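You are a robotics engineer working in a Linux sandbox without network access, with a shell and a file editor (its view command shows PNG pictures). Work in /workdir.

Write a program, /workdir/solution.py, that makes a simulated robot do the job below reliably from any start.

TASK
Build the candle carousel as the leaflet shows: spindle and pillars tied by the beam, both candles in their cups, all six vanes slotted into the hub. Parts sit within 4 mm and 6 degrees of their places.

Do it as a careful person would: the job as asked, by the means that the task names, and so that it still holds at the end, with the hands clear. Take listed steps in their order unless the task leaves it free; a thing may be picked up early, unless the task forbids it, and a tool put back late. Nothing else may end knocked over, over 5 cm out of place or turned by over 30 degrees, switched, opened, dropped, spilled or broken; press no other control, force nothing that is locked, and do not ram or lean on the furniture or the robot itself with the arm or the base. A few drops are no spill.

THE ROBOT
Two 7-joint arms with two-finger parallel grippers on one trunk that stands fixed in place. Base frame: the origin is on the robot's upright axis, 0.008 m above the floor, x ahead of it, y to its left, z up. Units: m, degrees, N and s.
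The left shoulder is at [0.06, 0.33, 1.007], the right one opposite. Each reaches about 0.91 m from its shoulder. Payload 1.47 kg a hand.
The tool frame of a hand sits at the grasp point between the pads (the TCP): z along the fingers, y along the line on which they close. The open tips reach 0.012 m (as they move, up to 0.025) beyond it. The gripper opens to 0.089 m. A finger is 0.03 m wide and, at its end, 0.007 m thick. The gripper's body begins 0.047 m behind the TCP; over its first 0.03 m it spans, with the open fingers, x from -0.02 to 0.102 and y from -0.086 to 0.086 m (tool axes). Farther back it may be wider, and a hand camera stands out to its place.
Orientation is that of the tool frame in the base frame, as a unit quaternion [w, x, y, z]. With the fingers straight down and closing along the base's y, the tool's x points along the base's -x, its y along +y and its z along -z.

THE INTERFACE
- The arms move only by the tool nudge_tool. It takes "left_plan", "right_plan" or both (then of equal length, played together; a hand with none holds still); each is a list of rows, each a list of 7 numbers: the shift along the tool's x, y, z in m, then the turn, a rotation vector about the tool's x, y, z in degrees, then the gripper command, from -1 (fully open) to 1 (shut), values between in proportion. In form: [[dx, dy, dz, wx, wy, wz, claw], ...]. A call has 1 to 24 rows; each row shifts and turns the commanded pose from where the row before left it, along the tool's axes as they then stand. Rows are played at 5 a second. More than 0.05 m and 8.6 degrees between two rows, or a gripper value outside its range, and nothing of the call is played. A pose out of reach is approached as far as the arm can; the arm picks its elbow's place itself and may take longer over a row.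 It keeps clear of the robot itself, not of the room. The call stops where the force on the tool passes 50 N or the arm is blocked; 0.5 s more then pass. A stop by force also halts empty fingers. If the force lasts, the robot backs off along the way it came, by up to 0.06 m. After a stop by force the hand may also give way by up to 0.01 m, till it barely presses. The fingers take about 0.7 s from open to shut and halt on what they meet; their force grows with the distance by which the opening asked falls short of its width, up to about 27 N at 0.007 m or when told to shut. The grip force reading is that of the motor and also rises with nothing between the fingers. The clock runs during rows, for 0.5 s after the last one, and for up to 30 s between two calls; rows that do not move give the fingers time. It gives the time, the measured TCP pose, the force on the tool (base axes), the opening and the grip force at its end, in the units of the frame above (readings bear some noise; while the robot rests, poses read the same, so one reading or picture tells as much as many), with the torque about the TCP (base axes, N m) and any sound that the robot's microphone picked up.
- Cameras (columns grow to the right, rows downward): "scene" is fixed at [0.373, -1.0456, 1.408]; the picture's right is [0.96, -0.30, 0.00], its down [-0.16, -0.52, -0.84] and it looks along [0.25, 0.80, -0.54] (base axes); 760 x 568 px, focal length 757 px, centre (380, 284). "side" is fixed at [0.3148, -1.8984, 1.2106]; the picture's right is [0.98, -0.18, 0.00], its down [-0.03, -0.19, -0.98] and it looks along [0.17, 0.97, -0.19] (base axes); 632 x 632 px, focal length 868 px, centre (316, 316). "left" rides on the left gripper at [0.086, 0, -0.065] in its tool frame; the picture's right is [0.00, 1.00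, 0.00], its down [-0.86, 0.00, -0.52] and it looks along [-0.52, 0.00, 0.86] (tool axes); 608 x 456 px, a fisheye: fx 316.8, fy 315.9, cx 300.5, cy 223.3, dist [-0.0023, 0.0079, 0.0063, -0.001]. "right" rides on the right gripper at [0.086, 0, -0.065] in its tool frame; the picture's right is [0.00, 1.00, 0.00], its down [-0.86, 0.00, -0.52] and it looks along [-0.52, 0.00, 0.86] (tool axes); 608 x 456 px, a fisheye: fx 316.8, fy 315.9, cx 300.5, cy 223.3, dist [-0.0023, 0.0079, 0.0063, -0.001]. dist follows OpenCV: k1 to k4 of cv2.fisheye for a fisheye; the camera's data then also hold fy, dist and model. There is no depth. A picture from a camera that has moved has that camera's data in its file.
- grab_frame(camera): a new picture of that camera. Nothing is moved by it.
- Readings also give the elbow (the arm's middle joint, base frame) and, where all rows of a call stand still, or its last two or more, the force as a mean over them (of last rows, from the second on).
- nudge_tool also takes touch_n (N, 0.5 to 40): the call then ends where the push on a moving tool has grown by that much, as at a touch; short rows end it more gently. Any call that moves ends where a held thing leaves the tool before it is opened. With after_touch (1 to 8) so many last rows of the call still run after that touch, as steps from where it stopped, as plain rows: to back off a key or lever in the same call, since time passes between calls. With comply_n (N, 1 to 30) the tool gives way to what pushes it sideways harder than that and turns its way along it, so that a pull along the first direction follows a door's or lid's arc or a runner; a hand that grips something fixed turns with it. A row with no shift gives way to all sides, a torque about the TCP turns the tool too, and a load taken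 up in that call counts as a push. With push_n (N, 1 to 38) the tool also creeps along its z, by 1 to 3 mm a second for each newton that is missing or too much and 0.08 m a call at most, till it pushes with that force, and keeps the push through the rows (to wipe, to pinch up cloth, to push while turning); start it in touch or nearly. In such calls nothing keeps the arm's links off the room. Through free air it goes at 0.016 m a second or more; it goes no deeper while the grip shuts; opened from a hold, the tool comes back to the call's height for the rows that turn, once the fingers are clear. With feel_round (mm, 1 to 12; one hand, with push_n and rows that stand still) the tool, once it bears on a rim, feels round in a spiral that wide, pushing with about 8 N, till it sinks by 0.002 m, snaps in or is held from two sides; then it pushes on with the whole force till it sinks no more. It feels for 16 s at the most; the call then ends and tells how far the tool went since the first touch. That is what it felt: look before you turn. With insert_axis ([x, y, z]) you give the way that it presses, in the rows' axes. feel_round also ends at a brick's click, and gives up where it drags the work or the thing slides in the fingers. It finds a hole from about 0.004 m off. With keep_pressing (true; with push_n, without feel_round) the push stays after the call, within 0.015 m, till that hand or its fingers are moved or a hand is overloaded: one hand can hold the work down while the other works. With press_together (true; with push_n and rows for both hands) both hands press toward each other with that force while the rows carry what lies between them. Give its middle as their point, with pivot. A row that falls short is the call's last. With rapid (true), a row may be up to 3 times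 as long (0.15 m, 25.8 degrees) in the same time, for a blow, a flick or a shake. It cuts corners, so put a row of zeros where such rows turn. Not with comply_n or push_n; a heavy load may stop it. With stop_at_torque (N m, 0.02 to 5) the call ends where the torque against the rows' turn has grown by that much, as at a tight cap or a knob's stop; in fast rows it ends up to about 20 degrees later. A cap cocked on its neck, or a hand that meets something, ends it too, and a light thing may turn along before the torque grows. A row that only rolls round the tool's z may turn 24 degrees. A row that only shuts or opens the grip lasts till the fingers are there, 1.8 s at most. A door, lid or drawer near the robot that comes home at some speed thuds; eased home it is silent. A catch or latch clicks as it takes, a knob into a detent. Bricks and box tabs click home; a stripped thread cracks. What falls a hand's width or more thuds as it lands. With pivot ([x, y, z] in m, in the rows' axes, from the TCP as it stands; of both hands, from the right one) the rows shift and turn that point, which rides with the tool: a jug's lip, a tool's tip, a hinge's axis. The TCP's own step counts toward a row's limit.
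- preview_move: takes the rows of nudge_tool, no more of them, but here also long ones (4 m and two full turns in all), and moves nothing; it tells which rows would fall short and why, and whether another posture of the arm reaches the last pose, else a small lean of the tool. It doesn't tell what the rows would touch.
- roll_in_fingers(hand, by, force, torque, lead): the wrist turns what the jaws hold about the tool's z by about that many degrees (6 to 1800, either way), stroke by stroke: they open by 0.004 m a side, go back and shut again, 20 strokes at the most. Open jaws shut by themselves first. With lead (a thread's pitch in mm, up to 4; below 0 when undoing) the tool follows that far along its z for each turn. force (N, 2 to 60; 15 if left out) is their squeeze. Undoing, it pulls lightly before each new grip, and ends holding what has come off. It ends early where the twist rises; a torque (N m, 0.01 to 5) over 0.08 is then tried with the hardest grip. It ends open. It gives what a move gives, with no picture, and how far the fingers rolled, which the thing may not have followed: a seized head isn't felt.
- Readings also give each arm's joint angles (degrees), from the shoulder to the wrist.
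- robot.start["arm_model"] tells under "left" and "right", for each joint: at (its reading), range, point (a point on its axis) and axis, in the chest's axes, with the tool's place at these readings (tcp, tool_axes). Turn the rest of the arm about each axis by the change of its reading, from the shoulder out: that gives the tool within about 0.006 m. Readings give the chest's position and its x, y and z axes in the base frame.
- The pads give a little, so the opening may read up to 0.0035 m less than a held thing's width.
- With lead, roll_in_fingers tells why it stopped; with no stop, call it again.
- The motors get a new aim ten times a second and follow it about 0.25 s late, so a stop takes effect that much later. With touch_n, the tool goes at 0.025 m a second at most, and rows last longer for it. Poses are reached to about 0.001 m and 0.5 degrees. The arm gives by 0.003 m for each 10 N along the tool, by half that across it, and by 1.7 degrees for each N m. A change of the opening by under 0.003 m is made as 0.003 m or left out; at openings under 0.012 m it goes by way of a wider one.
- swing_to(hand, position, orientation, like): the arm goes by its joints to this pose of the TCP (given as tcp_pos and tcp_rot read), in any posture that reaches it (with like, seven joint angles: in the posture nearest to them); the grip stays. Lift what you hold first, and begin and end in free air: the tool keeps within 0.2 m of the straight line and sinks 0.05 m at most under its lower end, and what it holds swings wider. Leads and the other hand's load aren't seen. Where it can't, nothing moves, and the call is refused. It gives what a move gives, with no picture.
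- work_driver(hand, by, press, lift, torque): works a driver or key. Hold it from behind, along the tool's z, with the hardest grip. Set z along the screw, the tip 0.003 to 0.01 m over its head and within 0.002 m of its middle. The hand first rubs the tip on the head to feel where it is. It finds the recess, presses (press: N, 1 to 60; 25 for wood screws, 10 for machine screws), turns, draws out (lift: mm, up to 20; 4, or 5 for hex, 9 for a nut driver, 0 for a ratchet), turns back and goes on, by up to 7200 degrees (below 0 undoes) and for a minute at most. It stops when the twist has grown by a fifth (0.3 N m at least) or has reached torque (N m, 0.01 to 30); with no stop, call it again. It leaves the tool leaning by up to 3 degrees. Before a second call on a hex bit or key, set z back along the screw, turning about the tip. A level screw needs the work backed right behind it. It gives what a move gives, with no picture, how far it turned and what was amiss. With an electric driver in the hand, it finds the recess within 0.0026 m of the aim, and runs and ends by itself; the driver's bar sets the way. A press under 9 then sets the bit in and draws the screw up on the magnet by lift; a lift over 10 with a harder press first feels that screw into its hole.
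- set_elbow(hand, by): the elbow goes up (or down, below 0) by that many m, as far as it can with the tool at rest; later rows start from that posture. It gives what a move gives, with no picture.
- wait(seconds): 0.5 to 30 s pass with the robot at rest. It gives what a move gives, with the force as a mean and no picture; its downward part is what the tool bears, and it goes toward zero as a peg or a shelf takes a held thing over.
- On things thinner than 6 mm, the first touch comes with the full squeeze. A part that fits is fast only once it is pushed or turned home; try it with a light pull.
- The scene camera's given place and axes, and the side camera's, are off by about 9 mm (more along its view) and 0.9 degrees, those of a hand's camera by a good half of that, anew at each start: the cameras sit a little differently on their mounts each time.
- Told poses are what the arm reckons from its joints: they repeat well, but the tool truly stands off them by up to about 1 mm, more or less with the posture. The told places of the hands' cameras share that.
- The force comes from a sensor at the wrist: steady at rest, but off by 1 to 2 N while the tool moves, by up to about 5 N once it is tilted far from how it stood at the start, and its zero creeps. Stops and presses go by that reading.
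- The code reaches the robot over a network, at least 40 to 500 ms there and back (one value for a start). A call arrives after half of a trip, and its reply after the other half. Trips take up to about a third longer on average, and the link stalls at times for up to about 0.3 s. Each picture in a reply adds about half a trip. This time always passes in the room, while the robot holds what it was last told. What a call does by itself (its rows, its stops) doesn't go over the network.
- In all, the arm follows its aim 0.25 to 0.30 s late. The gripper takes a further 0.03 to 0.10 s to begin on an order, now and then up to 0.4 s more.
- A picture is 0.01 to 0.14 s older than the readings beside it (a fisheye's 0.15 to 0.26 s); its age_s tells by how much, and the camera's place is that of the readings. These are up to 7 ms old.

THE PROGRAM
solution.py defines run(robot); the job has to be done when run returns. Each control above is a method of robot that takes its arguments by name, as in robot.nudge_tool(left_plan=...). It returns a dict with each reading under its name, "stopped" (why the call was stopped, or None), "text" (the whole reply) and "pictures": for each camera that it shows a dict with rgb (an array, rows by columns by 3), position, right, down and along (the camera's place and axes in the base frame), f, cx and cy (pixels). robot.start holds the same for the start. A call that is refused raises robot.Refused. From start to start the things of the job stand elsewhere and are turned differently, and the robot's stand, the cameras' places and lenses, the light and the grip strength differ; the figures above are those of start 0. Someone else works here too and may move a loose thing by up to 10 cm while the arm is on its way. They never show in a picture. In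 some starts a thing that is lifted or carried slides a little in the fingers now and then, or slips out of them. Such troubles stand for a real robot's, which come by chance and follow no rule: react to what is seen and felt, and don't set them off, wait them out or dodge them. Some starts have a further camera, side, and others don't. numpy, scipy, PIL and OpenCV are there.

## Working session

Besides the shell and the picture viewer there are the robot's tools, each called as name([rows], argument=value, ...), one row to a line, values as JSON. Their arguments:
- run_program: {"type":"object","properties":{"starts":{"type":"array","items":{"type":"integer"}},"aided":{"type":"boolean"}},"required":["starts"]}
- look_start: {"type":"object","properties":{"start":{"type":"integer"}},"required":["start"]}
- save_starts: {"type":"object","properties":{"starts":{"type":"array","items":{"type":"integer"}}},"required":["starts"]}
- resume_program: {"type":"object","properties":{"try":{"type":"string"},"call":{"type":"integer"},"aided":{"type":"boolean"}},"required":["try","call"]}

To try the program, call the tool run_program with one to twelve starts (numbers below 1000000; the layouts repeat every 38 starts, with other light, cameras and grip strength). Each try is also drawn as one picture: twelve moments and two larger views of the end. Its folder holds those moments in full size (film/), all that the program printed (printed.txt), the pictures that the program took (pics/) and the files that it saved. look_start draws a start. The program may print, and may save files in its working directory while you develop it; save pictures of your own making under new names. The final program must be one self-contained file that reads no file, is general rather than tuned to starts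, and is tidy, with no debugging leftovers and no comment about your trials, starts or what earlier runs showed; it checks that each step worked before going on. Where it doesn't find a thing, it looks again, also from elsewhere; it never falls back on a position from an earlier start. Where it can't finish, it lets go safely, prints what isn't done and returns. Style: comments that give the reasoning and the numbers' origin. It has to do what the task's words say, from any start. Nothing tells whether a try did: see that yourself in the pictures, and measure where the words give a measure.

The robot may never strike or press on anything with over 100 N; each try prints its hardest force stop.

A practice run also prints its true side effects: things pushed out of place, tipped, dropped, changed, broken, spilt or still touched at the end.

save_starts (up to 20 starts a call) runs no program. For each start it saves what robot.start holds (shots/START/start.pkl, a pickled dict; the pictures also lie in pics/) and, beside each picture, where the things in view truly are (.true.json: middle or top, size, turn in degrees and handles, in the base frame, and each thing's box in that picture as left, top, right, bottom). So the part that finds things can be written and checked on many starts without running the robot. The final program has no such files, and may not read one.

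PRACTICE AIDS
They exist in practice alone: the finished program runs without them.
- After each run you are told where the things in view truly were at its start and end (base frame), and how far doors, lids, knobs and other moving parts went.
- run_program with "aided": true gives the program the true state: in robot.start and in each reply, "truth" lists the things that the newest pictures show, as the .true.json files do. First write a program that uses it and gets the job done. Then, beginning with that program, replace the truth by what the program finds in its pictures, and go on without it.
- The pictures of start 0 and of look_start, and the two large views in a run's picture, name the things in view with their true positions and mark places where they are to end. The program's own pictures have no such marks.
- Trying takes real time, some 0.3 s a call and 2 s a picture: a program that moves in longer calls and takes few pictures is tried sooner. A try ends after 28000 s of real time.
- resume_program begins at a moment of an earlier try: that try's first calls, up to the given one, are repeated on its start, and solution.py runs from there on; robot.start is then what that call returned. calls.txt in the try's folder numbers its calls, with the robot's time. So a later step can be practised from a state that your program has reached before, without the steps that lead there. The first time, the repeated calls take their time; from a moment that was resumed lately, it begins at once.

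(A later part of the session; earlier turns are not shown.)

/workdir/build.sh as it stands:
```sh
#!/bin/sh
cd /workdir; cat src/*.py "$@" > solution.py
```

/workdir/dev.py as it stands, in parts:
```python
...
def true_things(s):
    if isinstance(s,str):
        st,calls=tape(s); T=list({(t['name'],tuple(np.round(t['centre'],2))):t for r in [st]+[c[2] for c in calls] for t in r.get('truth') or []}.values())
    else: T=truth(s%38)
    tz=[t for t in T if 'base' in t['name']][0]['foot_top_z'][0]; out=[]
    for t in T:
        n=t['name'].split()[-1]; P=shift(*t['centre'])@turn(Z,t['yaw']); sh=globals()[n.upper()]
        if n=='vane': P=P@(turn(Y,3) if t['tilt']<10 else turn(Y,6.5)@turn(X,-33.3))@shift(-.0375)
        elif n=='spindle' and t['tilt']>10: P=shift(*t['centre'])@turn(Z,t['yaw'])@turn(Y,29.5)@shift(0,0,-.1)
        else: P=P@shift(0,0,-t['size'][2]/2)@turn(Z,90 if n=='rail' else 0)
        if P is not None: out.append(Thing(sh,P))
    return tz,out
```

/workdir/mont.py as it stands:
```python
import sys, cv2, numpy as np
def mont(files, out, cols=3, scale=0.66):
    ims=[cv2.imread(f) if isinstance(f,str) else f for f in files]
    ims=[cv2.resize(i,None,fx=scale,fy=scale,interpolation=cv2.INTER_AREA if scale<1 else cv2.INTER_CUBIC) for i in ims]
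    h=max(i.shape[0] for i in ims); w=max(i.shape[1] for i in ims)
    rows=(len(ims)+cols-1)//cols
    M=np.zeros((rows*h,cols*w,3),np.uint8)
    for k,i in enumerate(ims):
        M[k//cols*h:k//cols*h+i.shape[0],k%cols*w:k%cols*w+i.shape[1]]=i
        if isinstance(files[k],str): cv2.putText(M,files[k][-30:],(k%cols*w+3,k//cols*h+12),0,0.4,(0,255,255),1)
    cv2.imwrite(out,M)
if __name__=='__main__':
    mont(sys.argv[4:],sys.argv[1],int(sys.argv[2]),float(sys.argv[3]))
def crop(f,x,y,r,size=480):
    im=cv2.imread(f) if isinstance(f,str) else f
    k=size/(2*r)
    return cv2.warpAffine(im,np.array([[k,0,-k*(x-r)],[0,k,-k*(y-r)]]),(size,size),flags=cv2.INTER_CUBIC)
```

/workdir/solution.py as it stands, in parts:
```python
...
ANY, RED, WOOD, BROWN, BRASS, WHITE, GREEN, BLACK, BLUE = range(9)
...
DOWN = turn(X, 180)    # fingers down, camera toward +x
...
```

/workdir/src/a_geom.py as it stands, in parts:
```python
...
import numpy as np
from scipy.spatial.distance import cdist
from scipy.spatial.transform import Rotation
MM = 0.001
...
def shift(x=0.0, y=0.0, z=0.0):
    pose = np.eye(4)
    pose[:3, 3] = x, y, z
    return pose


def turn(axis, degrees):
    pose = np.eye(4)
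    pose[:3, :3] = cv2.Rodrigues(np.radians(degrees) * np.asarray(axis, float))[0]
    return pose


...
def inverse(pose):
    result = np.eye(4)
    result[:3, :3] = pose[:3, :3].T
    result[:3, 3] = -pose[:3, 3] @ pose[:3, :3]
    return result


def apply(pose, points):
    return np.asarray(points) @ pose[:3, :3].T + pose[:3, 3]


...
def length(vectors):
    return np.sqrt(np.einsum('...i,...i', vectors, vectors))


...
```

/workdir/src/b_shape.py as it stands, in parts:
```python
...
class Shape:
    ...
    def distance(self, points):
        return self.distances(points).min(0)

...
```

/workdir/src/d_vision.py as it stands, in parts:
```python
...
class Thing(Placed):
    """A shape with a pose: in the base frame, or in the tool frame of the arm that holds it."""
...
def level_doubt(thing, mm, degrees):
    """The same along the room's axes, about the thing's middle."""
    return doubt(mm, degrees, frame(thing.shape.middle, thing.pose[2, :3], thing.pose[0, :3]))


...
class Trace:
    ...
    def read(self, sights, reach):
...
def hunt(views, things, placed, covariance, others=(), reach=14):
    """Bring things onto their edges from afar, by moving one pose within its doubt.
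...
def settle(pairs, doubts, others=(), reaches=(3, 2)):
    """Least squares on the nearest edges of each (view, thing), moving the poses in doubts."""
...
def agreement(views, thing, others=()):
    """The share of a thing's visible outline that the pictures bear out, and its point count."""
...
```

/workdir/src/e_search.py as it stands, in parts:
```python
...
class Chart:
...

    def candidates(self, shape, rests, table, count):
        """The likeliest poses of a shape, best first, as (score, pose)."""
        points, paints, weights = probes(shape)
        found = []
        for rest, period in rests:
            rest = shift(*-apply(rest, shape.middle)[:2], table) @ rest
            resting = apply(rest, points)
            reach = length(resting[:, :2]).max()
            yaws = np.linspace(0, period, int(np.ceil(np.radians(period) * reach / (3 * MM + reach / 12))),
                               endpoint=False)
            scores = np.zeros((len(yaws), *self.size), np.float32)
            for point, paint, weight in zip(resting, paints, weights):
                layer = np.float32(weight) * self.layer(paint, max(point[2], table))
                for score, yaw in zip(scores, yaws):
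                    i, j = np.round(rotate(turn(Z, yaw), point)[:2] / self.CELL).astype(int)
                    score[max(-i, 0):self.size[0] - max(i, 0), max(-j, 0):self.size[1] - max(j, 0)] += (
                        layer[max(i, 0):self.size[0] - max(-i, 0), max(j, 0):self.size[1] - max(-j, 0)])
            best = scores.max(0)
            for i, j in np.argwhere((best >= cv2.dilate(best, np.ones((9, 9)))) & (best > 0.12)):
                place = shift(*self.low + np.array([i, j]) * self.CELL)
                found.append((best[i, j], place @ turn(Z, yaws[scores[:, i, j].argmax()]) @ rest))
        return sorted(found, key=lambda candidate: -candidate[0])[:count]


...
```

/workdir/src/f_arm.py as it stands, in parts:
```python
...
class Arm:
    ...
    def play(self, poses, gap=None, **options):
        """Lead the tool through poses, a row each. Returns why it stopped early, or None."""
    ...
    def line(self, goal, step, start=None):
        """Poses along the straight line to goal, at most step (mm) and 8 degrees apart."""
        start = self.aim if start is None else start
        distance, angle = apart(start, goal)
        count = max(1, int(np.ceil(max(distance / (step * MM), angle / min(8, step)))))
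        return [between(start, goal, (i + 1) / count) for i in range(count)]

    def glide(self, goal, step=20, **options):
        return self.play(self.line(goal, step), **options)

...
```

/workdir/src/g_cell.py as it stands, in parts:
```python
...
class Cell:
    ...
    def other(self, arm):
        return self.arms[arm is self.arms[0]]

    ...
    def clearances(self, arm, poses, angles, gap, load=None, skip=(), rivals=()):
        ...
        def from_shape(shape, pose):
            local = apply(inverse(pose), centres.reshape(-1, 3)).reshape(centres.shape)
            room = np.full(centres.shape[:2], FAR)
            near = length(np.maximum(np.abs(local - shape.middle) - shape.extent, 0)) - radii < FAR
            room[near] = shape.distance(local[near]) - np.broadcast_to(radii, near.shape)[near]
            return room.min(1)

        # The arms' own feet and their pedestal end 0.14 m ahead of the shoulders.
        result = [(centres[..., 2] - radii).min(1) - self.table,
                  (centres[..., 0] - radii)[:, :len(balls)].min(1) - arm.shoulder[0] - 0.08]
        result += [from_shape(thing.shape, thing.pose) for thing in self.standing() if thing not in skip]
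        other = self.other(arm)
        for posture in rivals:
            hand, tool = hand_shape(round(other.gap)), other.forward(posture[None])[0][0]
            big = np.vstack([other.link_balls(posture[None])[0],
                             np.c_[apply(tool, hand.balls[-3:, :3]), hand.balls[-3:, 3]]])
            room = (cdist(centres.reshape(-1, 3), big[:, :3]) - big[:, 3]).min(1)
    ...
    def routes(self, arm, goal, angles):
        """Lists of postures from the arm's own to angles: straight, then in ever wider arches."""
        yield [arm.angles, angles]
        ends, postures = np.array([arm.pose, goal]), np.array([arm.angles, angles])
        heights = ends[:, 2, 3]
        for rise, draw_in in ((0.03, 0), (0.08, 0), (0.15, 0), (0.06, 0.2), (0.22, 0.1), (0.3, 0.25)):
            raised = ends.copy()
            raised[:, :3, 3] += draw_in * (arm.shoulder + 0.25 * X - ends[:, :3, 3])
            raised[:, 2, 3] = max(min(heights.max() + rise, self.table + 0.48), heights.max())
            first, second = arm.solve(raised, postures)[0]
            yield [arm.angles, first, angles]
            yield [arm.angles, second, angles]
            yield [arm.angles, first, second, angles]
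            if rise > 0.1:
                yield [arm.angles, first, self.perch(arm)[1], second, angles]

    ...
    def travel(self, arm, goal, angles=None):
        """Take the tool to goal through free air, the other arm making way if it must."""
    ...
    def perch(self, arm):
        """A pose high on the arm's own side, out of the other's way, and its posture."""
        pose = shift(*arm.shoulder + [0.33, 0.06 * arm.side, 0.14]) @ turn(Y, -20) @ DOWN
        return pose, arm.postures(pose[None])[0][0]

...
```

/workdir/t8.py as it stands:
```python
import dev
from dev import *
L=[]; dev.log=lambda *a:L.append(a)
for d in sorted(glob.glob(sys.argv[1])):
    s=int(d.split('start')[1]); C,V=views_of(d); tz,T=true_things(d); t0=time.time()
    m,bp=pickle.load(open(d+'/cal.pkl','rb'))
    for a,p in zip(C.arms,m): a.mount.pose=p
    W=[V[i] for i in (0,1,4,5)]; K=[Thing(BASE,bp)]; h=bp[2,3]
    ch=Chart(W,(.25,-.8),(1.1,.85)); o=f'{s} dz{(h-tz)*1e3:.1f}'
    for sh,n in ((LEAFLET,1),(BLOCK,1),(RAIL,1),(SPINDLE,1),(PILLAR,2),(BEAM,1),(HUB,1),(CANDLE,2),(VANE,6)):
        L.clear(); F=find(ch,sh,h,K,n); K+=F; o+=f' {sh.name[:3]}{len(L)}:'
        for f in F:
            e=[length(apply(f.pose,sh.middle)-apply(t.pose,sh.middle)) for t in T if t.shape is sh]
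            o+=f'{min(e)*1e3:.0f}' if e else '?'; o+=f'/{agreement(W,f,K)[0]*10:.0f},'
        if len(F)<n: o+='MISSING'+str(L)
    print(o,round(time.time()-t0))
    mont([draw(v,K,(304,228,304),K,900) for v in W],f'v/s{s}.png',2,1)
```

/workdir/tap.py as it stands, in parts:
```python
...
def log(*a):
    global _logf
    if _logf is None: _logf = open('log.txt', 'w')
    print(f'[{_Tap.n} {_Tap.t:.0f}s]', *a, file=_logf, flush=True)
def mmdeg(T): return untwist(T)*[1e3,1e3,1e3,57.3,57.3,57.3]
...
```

View /workdir/v/s48.png

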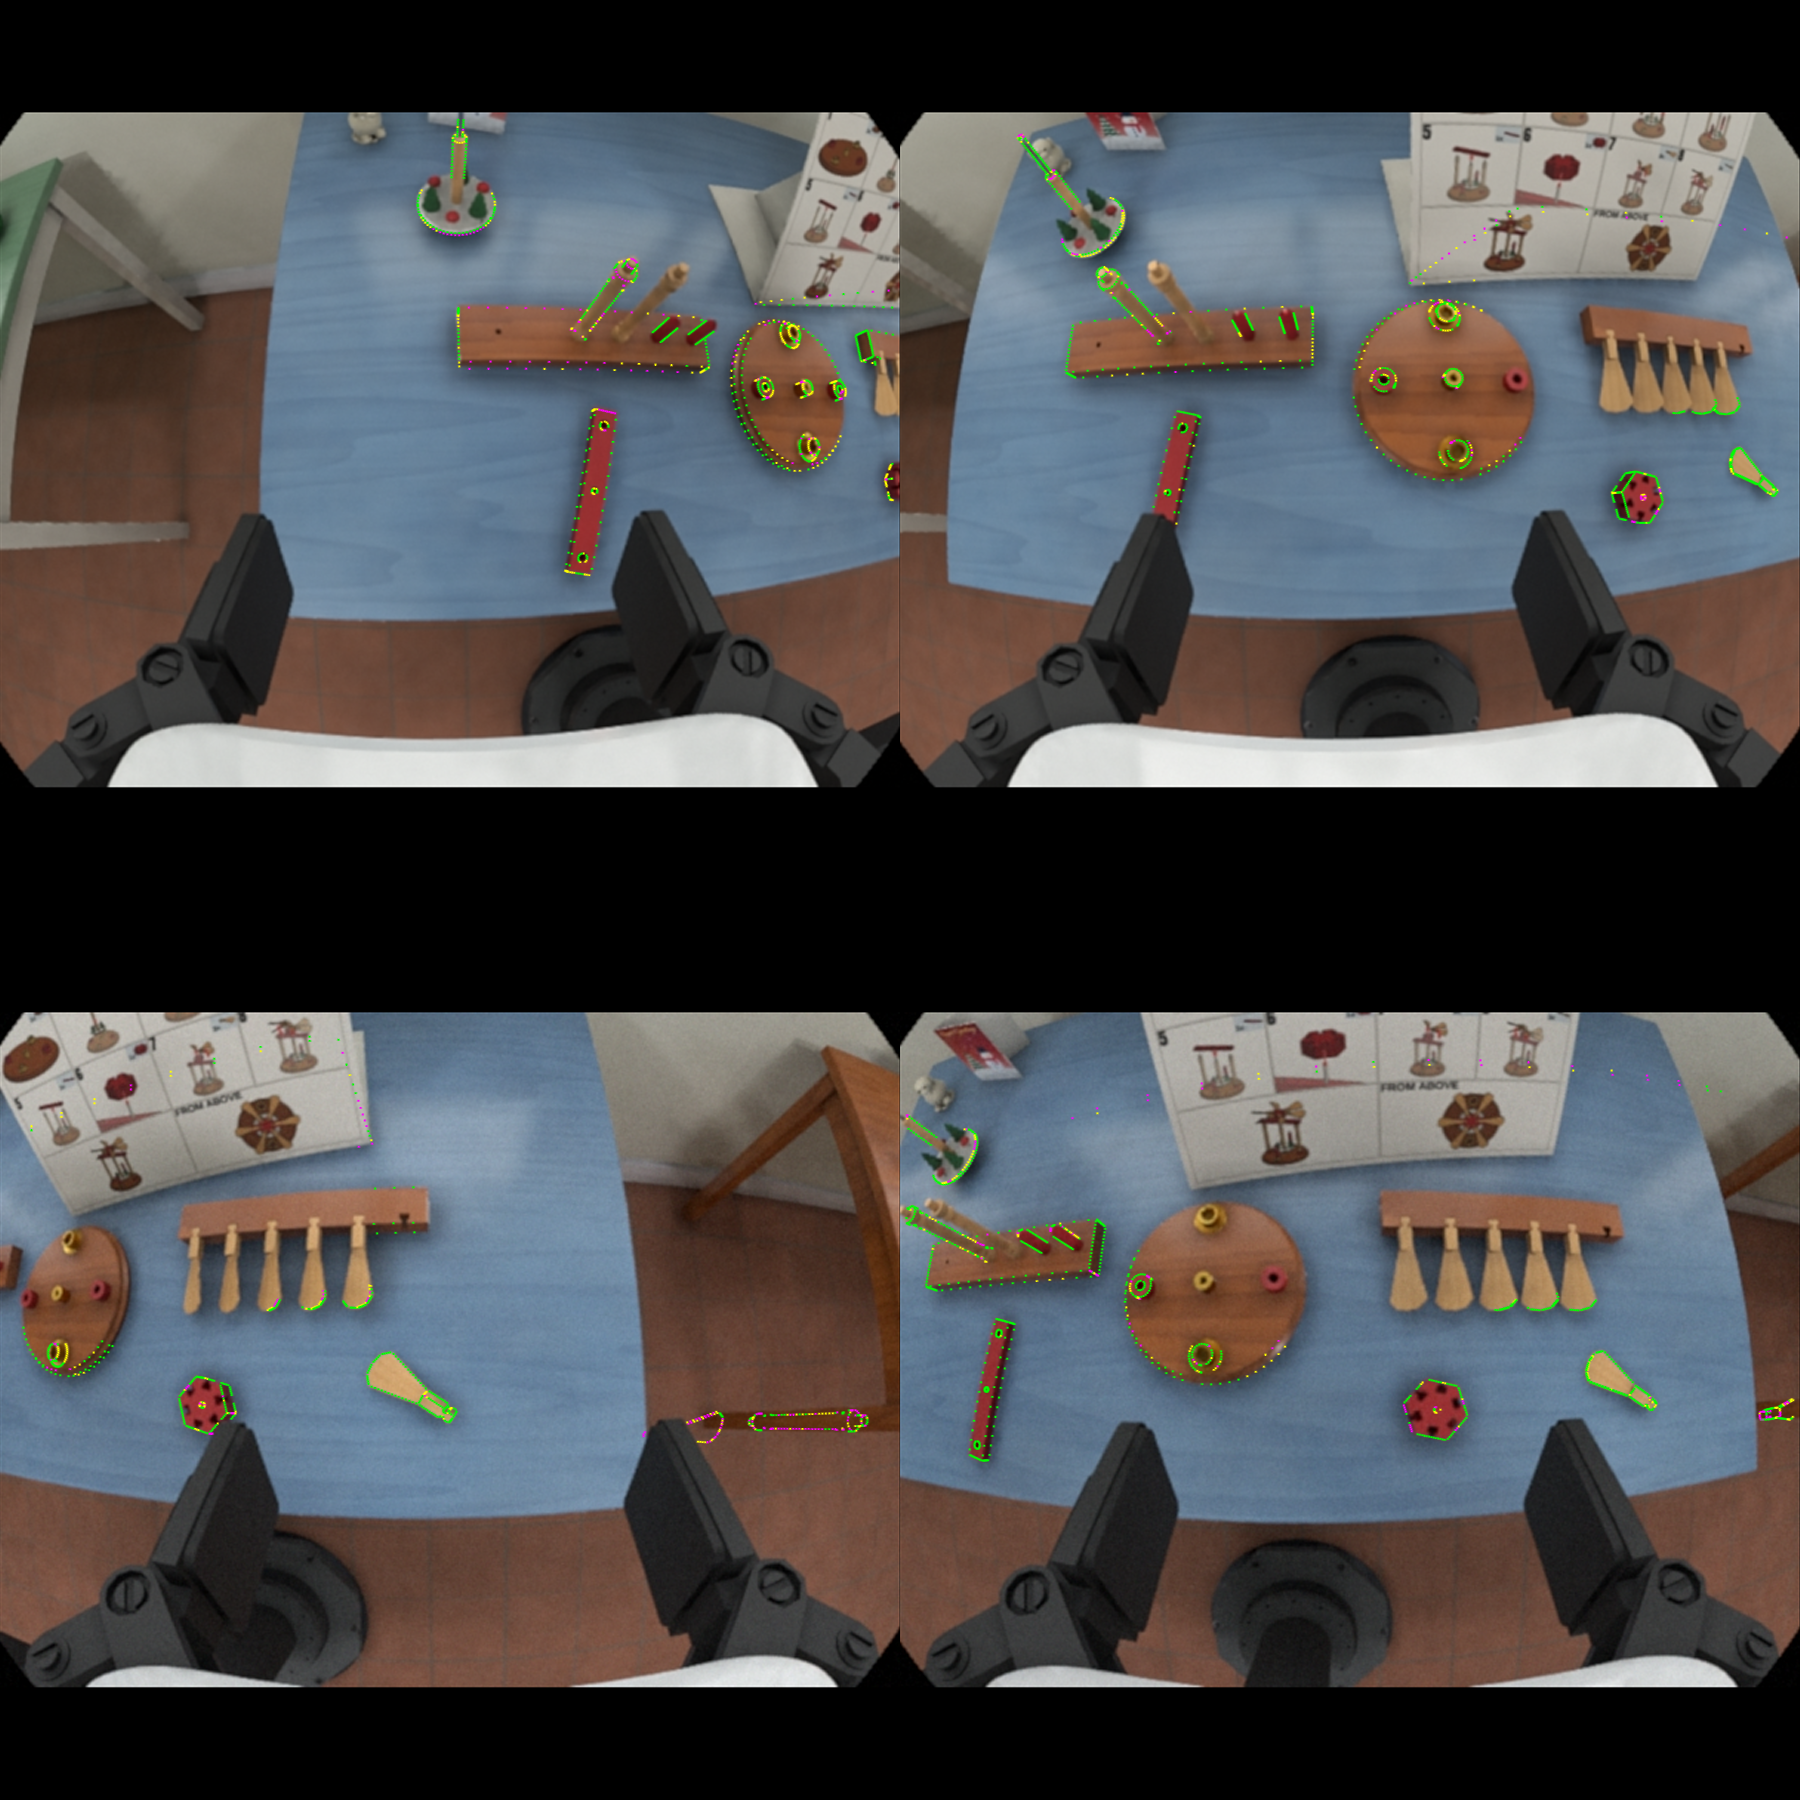

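```bash
cd /workdir && python - <<'E'
s=open('src/e_search.py').read()
a=s.index("    def candidates(")
s=s[:a]+'''    def table_outline(self, height):
        blue = (self.layer(BLUE, height) > 0.5).astype(np.uint8)
        cells = np.argwhere(cv2.morphologyEx(blue, cv2.MORPH_OPEN, np.ones((15, 15))))
        return cv2.convexHull((self.low + cells * self.CELL).astype(np.float32))

    def candidates(self, shape, table):
        """The likely poses of a shape on the table, best first, as (score, pose)."""
        found = []
        rows, columns = self.size
        for rest, period in RESTS[shape]:
            rest = shift(*-apply(rest, shape.middle)[:2], table.height) @ rest
            marks = list(probes(shape, rest))
            reach = max(length(point[:2]) for point, _, _ in marks)
            count = int(np.ceil(np.radians(period) * reach / (3 * MM + reach / 12)))
            turns = np.array([turn(Z, period * k / count) for k in range(count)])
            scores = np.zeros((count, rows, columns), np.float32)
            for point, paint, weight in marks:
                layer = np.float32(weight) * self.layer(paint, max(point[2], table.height))
                for score, (i, j) in zip(scores, np.round(turns[:, :2, :3] @ point / self.CELL).astype(int)):
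                    score[max(-i, 0):rows - max(i, 0), max(-j, 0):columns - max(j, 0)] += (
                        layer[max(i, 0):rows - max(-i, 0), max(j, 0):columns - max(-j, 0)])
            best = scores.max(0)
            for i, j in np.argwhere((best >= cv2.dilate(best, np.ones((9, 9)))) & (best > 0.15)):
                place = self.low + np.array([i, j]) * self.CELL
                if table.room(place) > -10 * MM:
                    found.append((best[i, j], shift(*place) @ turns[scores[:, i, j].argmax()] @ rest))
        return sorted(found, key=lambda candidate: -candidate[0])


class Table:
    def __init__(self, height, outline=None):
        self.height, self.outline = height, outline

    def room(self, place):
        """How far within the table's edge a place lies."""
        return cv2.pointPolygonTest(self.outline, (float(place[0]), float(place[1])), True)


@functools.lru_cache(None)
def cloud(shape):
    """For each paint of a shape: points within it, points a little outside, and how little."""
    halo = 4 * MM + shape.radius / 25
    points = shape.middle + (shape.extent + 2 * halo) * np.random.default_rng(0).uniform(-1, 1, (80000, 3))
    distances = shape.distances(points)
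    result = {}
    for paint in set(shape.solid_paints) - {ANY}:
        away = distances[np.equal(shape.solid_paints, paint)].min(0)
        result[paint] = points[away < 0][:1500], points[(away > halo) & (away < 2 * halo)], halo
    return result


def probes(shape, rest, count=40):
    """(point, paint, weight): within a resting shape a paint counts for it, beside it against it."""
    for paint, (inside, outside, halo) in cloud(shape).items():
        inside, outside = apply(rest, inside), apply(rest, outside)
        beside = outside[cKDTree(inside[:, :2]).query(outside[:, :2])[0] > halo]
        for sign, points in ((1, inside), (-1, beside)):
            # Each next point is the farthest from those taken, which spreads them evenly.
            nearest = np.full(len(points), np.inf)
            for _ in range(count):
                point = points[nearest.argmax()]
                nearest = np.minimum(nearest, length(points - point))
                yield point, paint, sign / count / len(cloud(shape))


def overlap(thing, other, margin):
    """The share of a thing that lies within margin of another."""
    points = np.vstack([inside[::10] for inside, _, _ in cloud(thing.shape).values()])
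    return np.mean(other.shape.distance(apply(inverse(other.pose) @ thing.pose, points)) < margin)


def refine(views, thing, others, spread, reach=10):
    """Fit a thing to the views within spread (a covariance); returns its agreement."""
    hunt(views, [thing], thing, spread, others, reach)
    settle([(view, thing) for view in views], {thing: spread}, others)
    return agreement(views, thing, others)


def find(chart, shape, table, known, count=1):
    """Up to count things of that shape that the views bear out and that aren't among the known."""
    found, sure = [], []
    for score, pose in chart.candidates(shape, table)[:4 * count + 20]:
        thing = Thing(shape, pose)
        if len(sure) >= count and score < 0.8 * sure[count - 1]:
            break
        if any(overlap(thing, other, 3 * MM) > 0.5 for other in known):
            continue
        share, points = refine(chart.views, thing, known, level_doubt(thing, (2.5, 2.5, 0.5), (0.5, 0.5, 3)))
        log(shape.name, round(score, 2), round(share, 2), points, thing.pose[:3, 3], thing.pose[:3, 2])  # DEV
        if share > 0.45:
            # Of two fits to one thing, the one that accounts for more edges is right.
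            found = sorted(found + [((share - 0.45) * points, share, score, thing)], key=lambda fit: -fit[0])
            found = [fit for i, fit in enumerate(found)
                     if all(overlap(fit[-1], better[-1], 10 * MM) < 0.4 for better in found[:i])]
            sure = sorted((score for _, share, score, _ in found if share > 0.65), reverse=True)
    return [fit[-1] for fit in found[:count]]
'''
open('src/e_search.py','w').write(s)
s=open('t8.py').read()
s=s.replace("; o=f'{s} dz","; tb=Table(h,ch.table_outline(h)); o=f'{s} dz").replace("find(ch,sh,h,","find(ch,sh,tb,").replace("*10:.0f},'","*10:.0f}'+('FLIP' if f.pose[2,2]<.5 else '')+','").replace("K,900)","K,900)[112:-112]")
open('t8.py','w').write(s)
s=open('dev.py').read()
s=s.replace("sh=globals()[n.upper()]","sh=globals().get(n.upper())\n        if sh is None: continue")
open('dev.py','w').write(s)
E
sed -i 's/^from scipy.spatial.distance/from scipy.spatial import cKDTree\nfrom scipy.spatial.distance/' src/a_geom.py; sed -i 's/self\.table + /self.table.height + /; s/- self\.table,/- self.table.height,/' src/g_cell.py
OMP_NUM_THREADS=1 python t8.py 'runs/00[78]_start[2-5]*' & OMP_NUM_THREADS=1 python t8.py 'runs/00[78]_start[6-9]*'; wait
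```

```text
2 dz-0.3 lea24:?/8, blo3:2/8, rai1:1/9, spi1:1/9, pil2:2/9,2/9, bea1:2/10, hub2:0/10, can5:2/10,2/10, van8:1/9,2/9,1/10,1/10,2/10,1/9, 11
39 dz-0.4 lea9:7/7, blo3:2/7, rai1:1/8, spi1:2/9, pil2:4/8,4/8, bea2:2/8, hub5:1/8, can15:6/10,394/7, van9:3/10,3/9,2/9,3/9,3/9,2/9, 13
43 dz-0.1 lea24:?/5, blo4:1/8, rai1:1/9, spi4:2/9, pil9:1/9,1/9, bea2:2/10, hub2:1/10, can5:1/10,1/10, van8:0/10,2/10,1/10,1/10,2/9,2/9, 14
48 dz-0.0 lea20:4/7, blo4:2/8, rai1:2/9, spi1:3/9, pil2:3/9,3/8, bea1:2/9, hub2:1/10, can4:3/10,4/9, van7:3/10,2/10,2/9,2/9,2/10,2/9, 11
52 dz-0.2 lea24:6/7, blo6:1/7, rai1:1/8, spi1:2/9, pil2:3/9,2/8, bea1:1/10, hub2:1/9, can5:2/9,6/8, van8:1/9,1/10,1/10,1/9,0/9,0/10, 12
59 dz-0.1 lea24:54/7, blo5:2/7, rai2:1/9, spi1:2/9, pil2:3/9,2/8, bea2:1/10, hub3:2/10, can8:5/9,3/8, van8:1/10,1/9,1/9,1/10,1/10,1/9, 12
8 dz0.5 lea24:7/6, blo3:1/8, rai3:1/9, spi1:1/8, pil2:1/9,1/8, bea2:2/10, hub2:2/10, can5:2/9,1/9, van10:2/9,1/10,1/9,1/9,1/9,2/9, 12
62 dz-1.4 lea24:?/7, blo3:1/8, rai2:2/9, spi1:1/9, pil2:2/9,2/9, bea1:2/10, hub2:1/10, can5:2/10,2/9, van7:1/10,1/10,2/9,2/9,2/9,2/9, 11
66 dz-0.7 lea24:?/5, blo6:2/9, rai1:1/9, spi5:1/9, pil2:3/9,2/8, bea1:1/10, hub2:0/10, can5:1/8,1/8, van7:1/9,1/9,1/9,1/10,1/9,1/9, 12
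67 dz-0.2 lea24:?/7, blo2:1/7, rai1:1/8, spi1:1/9, pil2:1/9,1/9, bea2:2/10, hub2:1/10, can6:1/10,1/10, van8:2/9,2/9,2/9,2/9,2/9,2/9, 13
71 dz-0.1 lea19:5/7, blo3:1/7, rai2:1/9, spi2:2/9, pil12:2/9,2/8, bea1:1/9, hub3:1/10, can11:1/10,1/9, van10:1/10,2/10,1/10,1/10,1/9,1/9, 13
75 dz0.1 lea24:?/8, blo4:2/9, rai1:1/8, spi1:2/9, pil24:3/9,19/5, bea2:2/10, hub6:1/10, can9:8/9,7/7, van10:3/10,2/9,1/9,1/10,1/9,2/9, 14
```

```bash
cd /workdir && sed -i 's/        if len(F)<n:/        if len(sys.argv)>2 and sh.name in sys.argv[2:]: print(*L[:10],sep="\\n")\n        if len(F)<n:/' t8.py; (OMP_NUM_THREADS=1 python t8.py 'runs/008_start39' candle;  OMP_NUM_THREADS=1 python t8.py 'runs/008_start75' pillar; OMP_NUM_THREADS=1 python t8.py 'runs/008_start59' leaflet) | sed 's/np.float..//g; s/np.int64//; s/array//g'; python -c "
from mont import *
mont([cv2.imread(f'v/s{s}.png')[a:a+676] for s,a in ((39,0),(75,0))],'v/a.png',1,1)"
```

```text
('candle', (0.58), (0.88), (92), ([0.72, 0.24, 0.73]), ([ 0.01, -0.01,  1.  ]))
('candle', (0.55), (0.96), (86), ([0.72, 0.24, 0.73]), ([0.01, 0.  , 1.  ]))
('candle', (0.55), (0.64), (84), ([0.7 , 0.2 , 0.73]), ([ 0., -0.,  1.]))
('candle', (0.51), (0.64), (78), ([0.7 , 0.2 , 0.73]), ([ 0.  , -0.01,  1.  ]))
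('candle', (0.49), (0.52), (126), ([1.1 , 0.44, 0.74]), ([-0.69, -0.72,  0.  ]))
('candle', (0.44), (0.39), (104), ([0.67, 0.06, 0.74]), ([-0.01,  0.  ,  1.  ]))
('candle', (0.42), (0.27), (82), ([ 0.66, -0.07,  0.73]), ([-0.01,  0.  ,  1.  ]))
('candle', (0.42), (0.44), (52), ([ 0.51, -0.13,  0.73]), ([-0.  ,  0.01,  1.  ]))
('candle', (0.42), (0.41), (36), ([ 0.5 , -0.13,  0.73]), ([ 0., -0.,  1.]))
('candle', (0.38), (0.33), (124), ([0.58, 0.27, 0.73]), ([-0.  , -0.01,  1.  ]))
39 dz-0.4 lea9:7/7, blo3:2/7, rai1:1/8, spi1:2/9, pil2:4/8,4/8, bea2:2/8, hub5:1/8, can15:6/10,394/7, van9:3/10,3/9,2/9,3/9,3/9,2/9, 10
('pillar', (0.67), (0.59), (245), ([0.6 , 0.27, 0.74]), ([-0.03, -0.  ,  1.  ]))
('pillar', (0.66), (0.84), (229), ([0.6 , 0.29, 0.74]), ([ 0.  , -0.03,  1.  ]))
('pillar', (0.43), (0.27), (460), ([ 0.71, -0.21,  0.74]), ([ 0.12,  0.99, -0.  ]))
('pillar', (0.42), (0.38), (430), ([ 0.73, -0.27,  0.74]), ([-0.21,  0.98,  0.  ]))
('pillar', (0.4), (0.38), (343), ([ 0.55, -0.17,  0.75]), ([-0.96,  0.3 , -0.02]))
('pillar', (0.4), (0.28), (339), ([ 0.54, -0.42,  0.74]), ([0.02, 1.  , 0.03]))
('pillar', (0.38), (0.24), (311), ([ 0.59, -0.16,  0.75]), ([-1.  ,  0.04, -0.03]))
('pillar', (0.38), (0.36), (296), ([ 0.5 , -0.44,  0.74]), ([-0.73,  0.69,  0.01]))
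('pillar', (0.37), (0.33), (291), ([ 0.52, -0.49,  0.74]), ([-0.59,  0.81,  0.01]))
('pillar', (0.37), (0.25), (306), ([ 0.52, -0.47,  0.74]), ([-0.58,  0.81, -0.01]))
75 dz0.1 lea24:?/8, blo4:2/9, rai1:1/8, spi1:2/9, pil24:3/9,19/5, bea2:2/10, hub6:1/10, can9:8/9,7/7, van10:3/10,2/9,1/9,1/10,1/9,2/9, 12
('leaflet', (0.39), (0.65), (139), ([ 0.82, -0.28,  0.73]), ([0.  , 0.01, 1.  ]))
('leaflet', (0.36), (0.45), (91), ([ 0.87, -0.52,  0.73]), ([0.01, 0.02, 1.  ]))
('leaflet', (0.36), (0.25), (68), ([0.83, 0.67, 0.73]), ([-0.01,  0.01,  1.  ]))
('leaflet', (0.36), (0.59), (157), ([ 0.82, -0.25,  0.73]), ([-0.01,  0.03,  1.  ]))
('leaflet', (0.35), (0.22), (62), ([0.86, 0.69, 0.73]), ([-0.01,  0.  ,  1.  ]))
('leaflet', (0.34), (0.29), (63), ([0.86, 0.7 , 0.73]), ([0.  , 0.01, 1.  ]))
('leaflet', (0.34), (0.37), (83), ([ 0.89, -0.43,  0.73]), ([-0.02,  0.01,  1.  ]))
('leaflet', (0.34), (0.68), (142), ([ 0.84, -0.33,  0.73]), ([ 0.01, -0.  ,  1.  ]))
('leaflet', (0.33), (0.58), (16), ([1.02, 0.22, 0.73]), ([-0.02, -0.  ,  1.  ]))
('leaflet', (0.33), (0.58), (21), ([1.02, 0.26, 0.73]), ([-0.02,  0.01,  1.  ]))
59 dz-0.1 lea24:54/7, blo5:2/7, rai2:1/9, spi1:2/9, pil2:3/9,2/8, bea2:1/10, hub3:2/10, can8:5/9,3/8, van8:1/10,1/9,1/9,1/10,1/10,1/9, 10
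```

View /workdir/v/a.png

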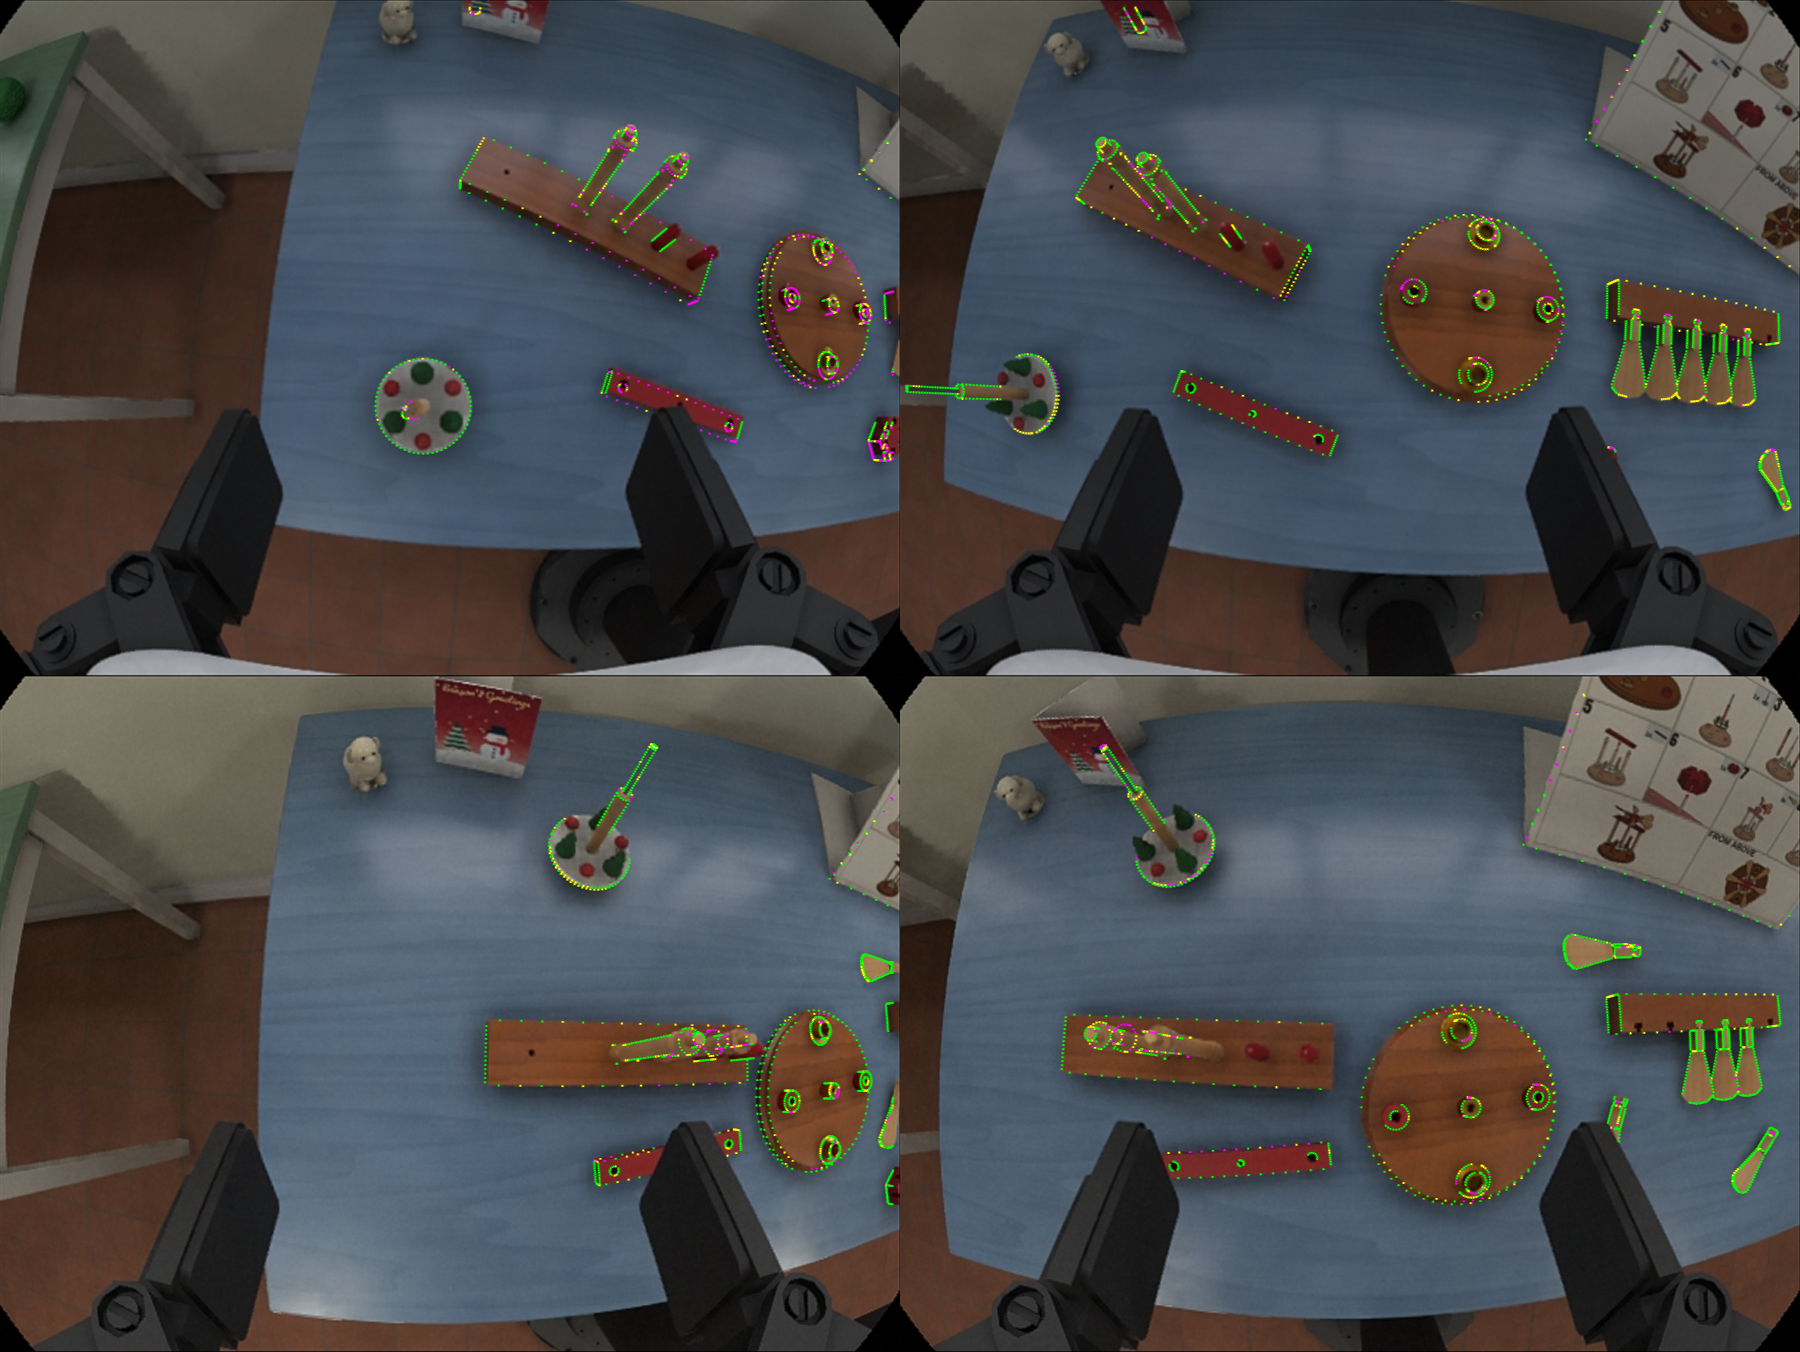

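```bash
cd /workdir && cat > ex6.py <<'E'

def run(robot):
    C=Cell(robot); C.table=Table(0.95)
    for a in C.arms:
        p=a.pose.copy(); p[2,3]=1.11; a.glide(p,40); C.travel(a,*C.perch(a))
    a=C.arms[1]
    P=shift(.55,-.05,1.02)@turn(Z,30)@turn(Y,-40)@DOWN
    C.travel(a,P); a.aim=P
    def rep(tag):
        e=a.pose@inverse(a.aim)
        log(tag,(a.aim-P)[:3,3]*1e3,(a.pose-a.aim)[:3,3]*1e3,mmdeg(e)[3:],a.angles,a.force)
    rep('swing'); a.read(robot.wait(seconds=.5)); rep('wait'); a.play([P]); rep('zero')
    for k in range(10): a.glide(shift(z=-.002*(k+1))@P,1); rep('down2')
    for k in range(8): a.glide(shift(z=-.02-.001*(k+1))@P,1.01); rep('down1')
    for k in range(4):
        a.glide(P,10); rep('up'); a.glide(shift(z=-.004)@P,1,touch_n=1.5); rep('peck')
    for k in range(8):
        a.play([shift(k*.00015)@P]*2+a.line(shift(k*.00015,0,-.004)@P,1.01,shift(k*.00015)@P)); rep('peckx')
    for k in range(12): a.glide(shift(0,k*.00025)@P,5); rep('creep')
E
./build.sh ex6.py tap.py
```

```text
(no output)
```

run_program(starts=[2], aided=true)

```text
start 2: the program ran to its end; ended at 66 s after 53 calls; force stops 0; side effects: none; picture: runs/009_start2/film.png
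truly, at the start (base frame, m): carousel base middle [0.631, 0.048, 0.768], turned -2.0 degrees; carousel spindle middle [0.587, 0.525, 0.849], turned -73.0 degrees; carousel pillar middle [0.702, 0.339, 0.842], turned 9.0 degrees; carousel candle middle [0.716, 0.25, 0.79], turned 9.0 degrees; carousel pillar middle [0.709, 0.294, 0.842], turned 9.0 degrees; carousel candle middle [0.723, 0.205, 0.79], turned 9.0 degrees; carousel beam middle [0.563, 0.27, 0.756], turned -21.0 degrees; carousel hub middle [0.509, -0.127, 0.76], turned 28.0 degrees; carousel vane middle [0.679, -0.131, 0.767], turned 179.0 degrees; carousel vane middle [0.678, -0.177, 0.767], turned 179.0 degrees; carousel vane middle [0.678, -0.223, 0.767], turned 179.0 degrees; carousel vane middle [0.817, -0.287, 0.756], turned -82.0 degrees; carousel vane middle [0.677, -0.315, 0.767], turned 179.0 degrees; carousel vane middle [0.555, -0.418, 0.756], turned -49.0 degrees
truly, at the end (base frame, m): carousel base middle [0.631, 0.048, 0.768], turned -2.0 degrees; carousel spindle middle [0.587, 0.525, 0.849], turned -73.0 degrees; carousel pillar middle [0.702, 0.339, 0.842], turned 9.0 degrees; carousel candle middle [0.716, 0.25, 0.79], turned 9.0 degrees; carousel pillar middle [0.709, 0.294, 0.842], turned 9.0 degrees; carousel candle middle [0.723, 0.205, 0.79], turned 9.0 degrees; carousel beam middle [0.563, 0.27, 0.756], turned -21.0 degrees; carousel hub middle [0.509, -0.127, 0.76], turned 28.0 degrees; carousel vane middle [0.679, -0.131, 0.767], turned 179.0 degrees; carousel vane middle [0.678, -0.177, 0.767], turned 179.0 degrees; carousel vane middle [0.678, -0.223, 0.767], turned 179.0 degrees; carousel vane middle [0.817, -0.287, 0.756], turned -82.0 degrees; carousel vane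 middle [0.677, -0.315, 0.767], turned 179.0 degrees; carousel vane middle [0.555, -0.418, 0.756], turned -49.0 degrees; vane rail middle [0.734, -0.246, 0.762], turned 179.0 degrees
```

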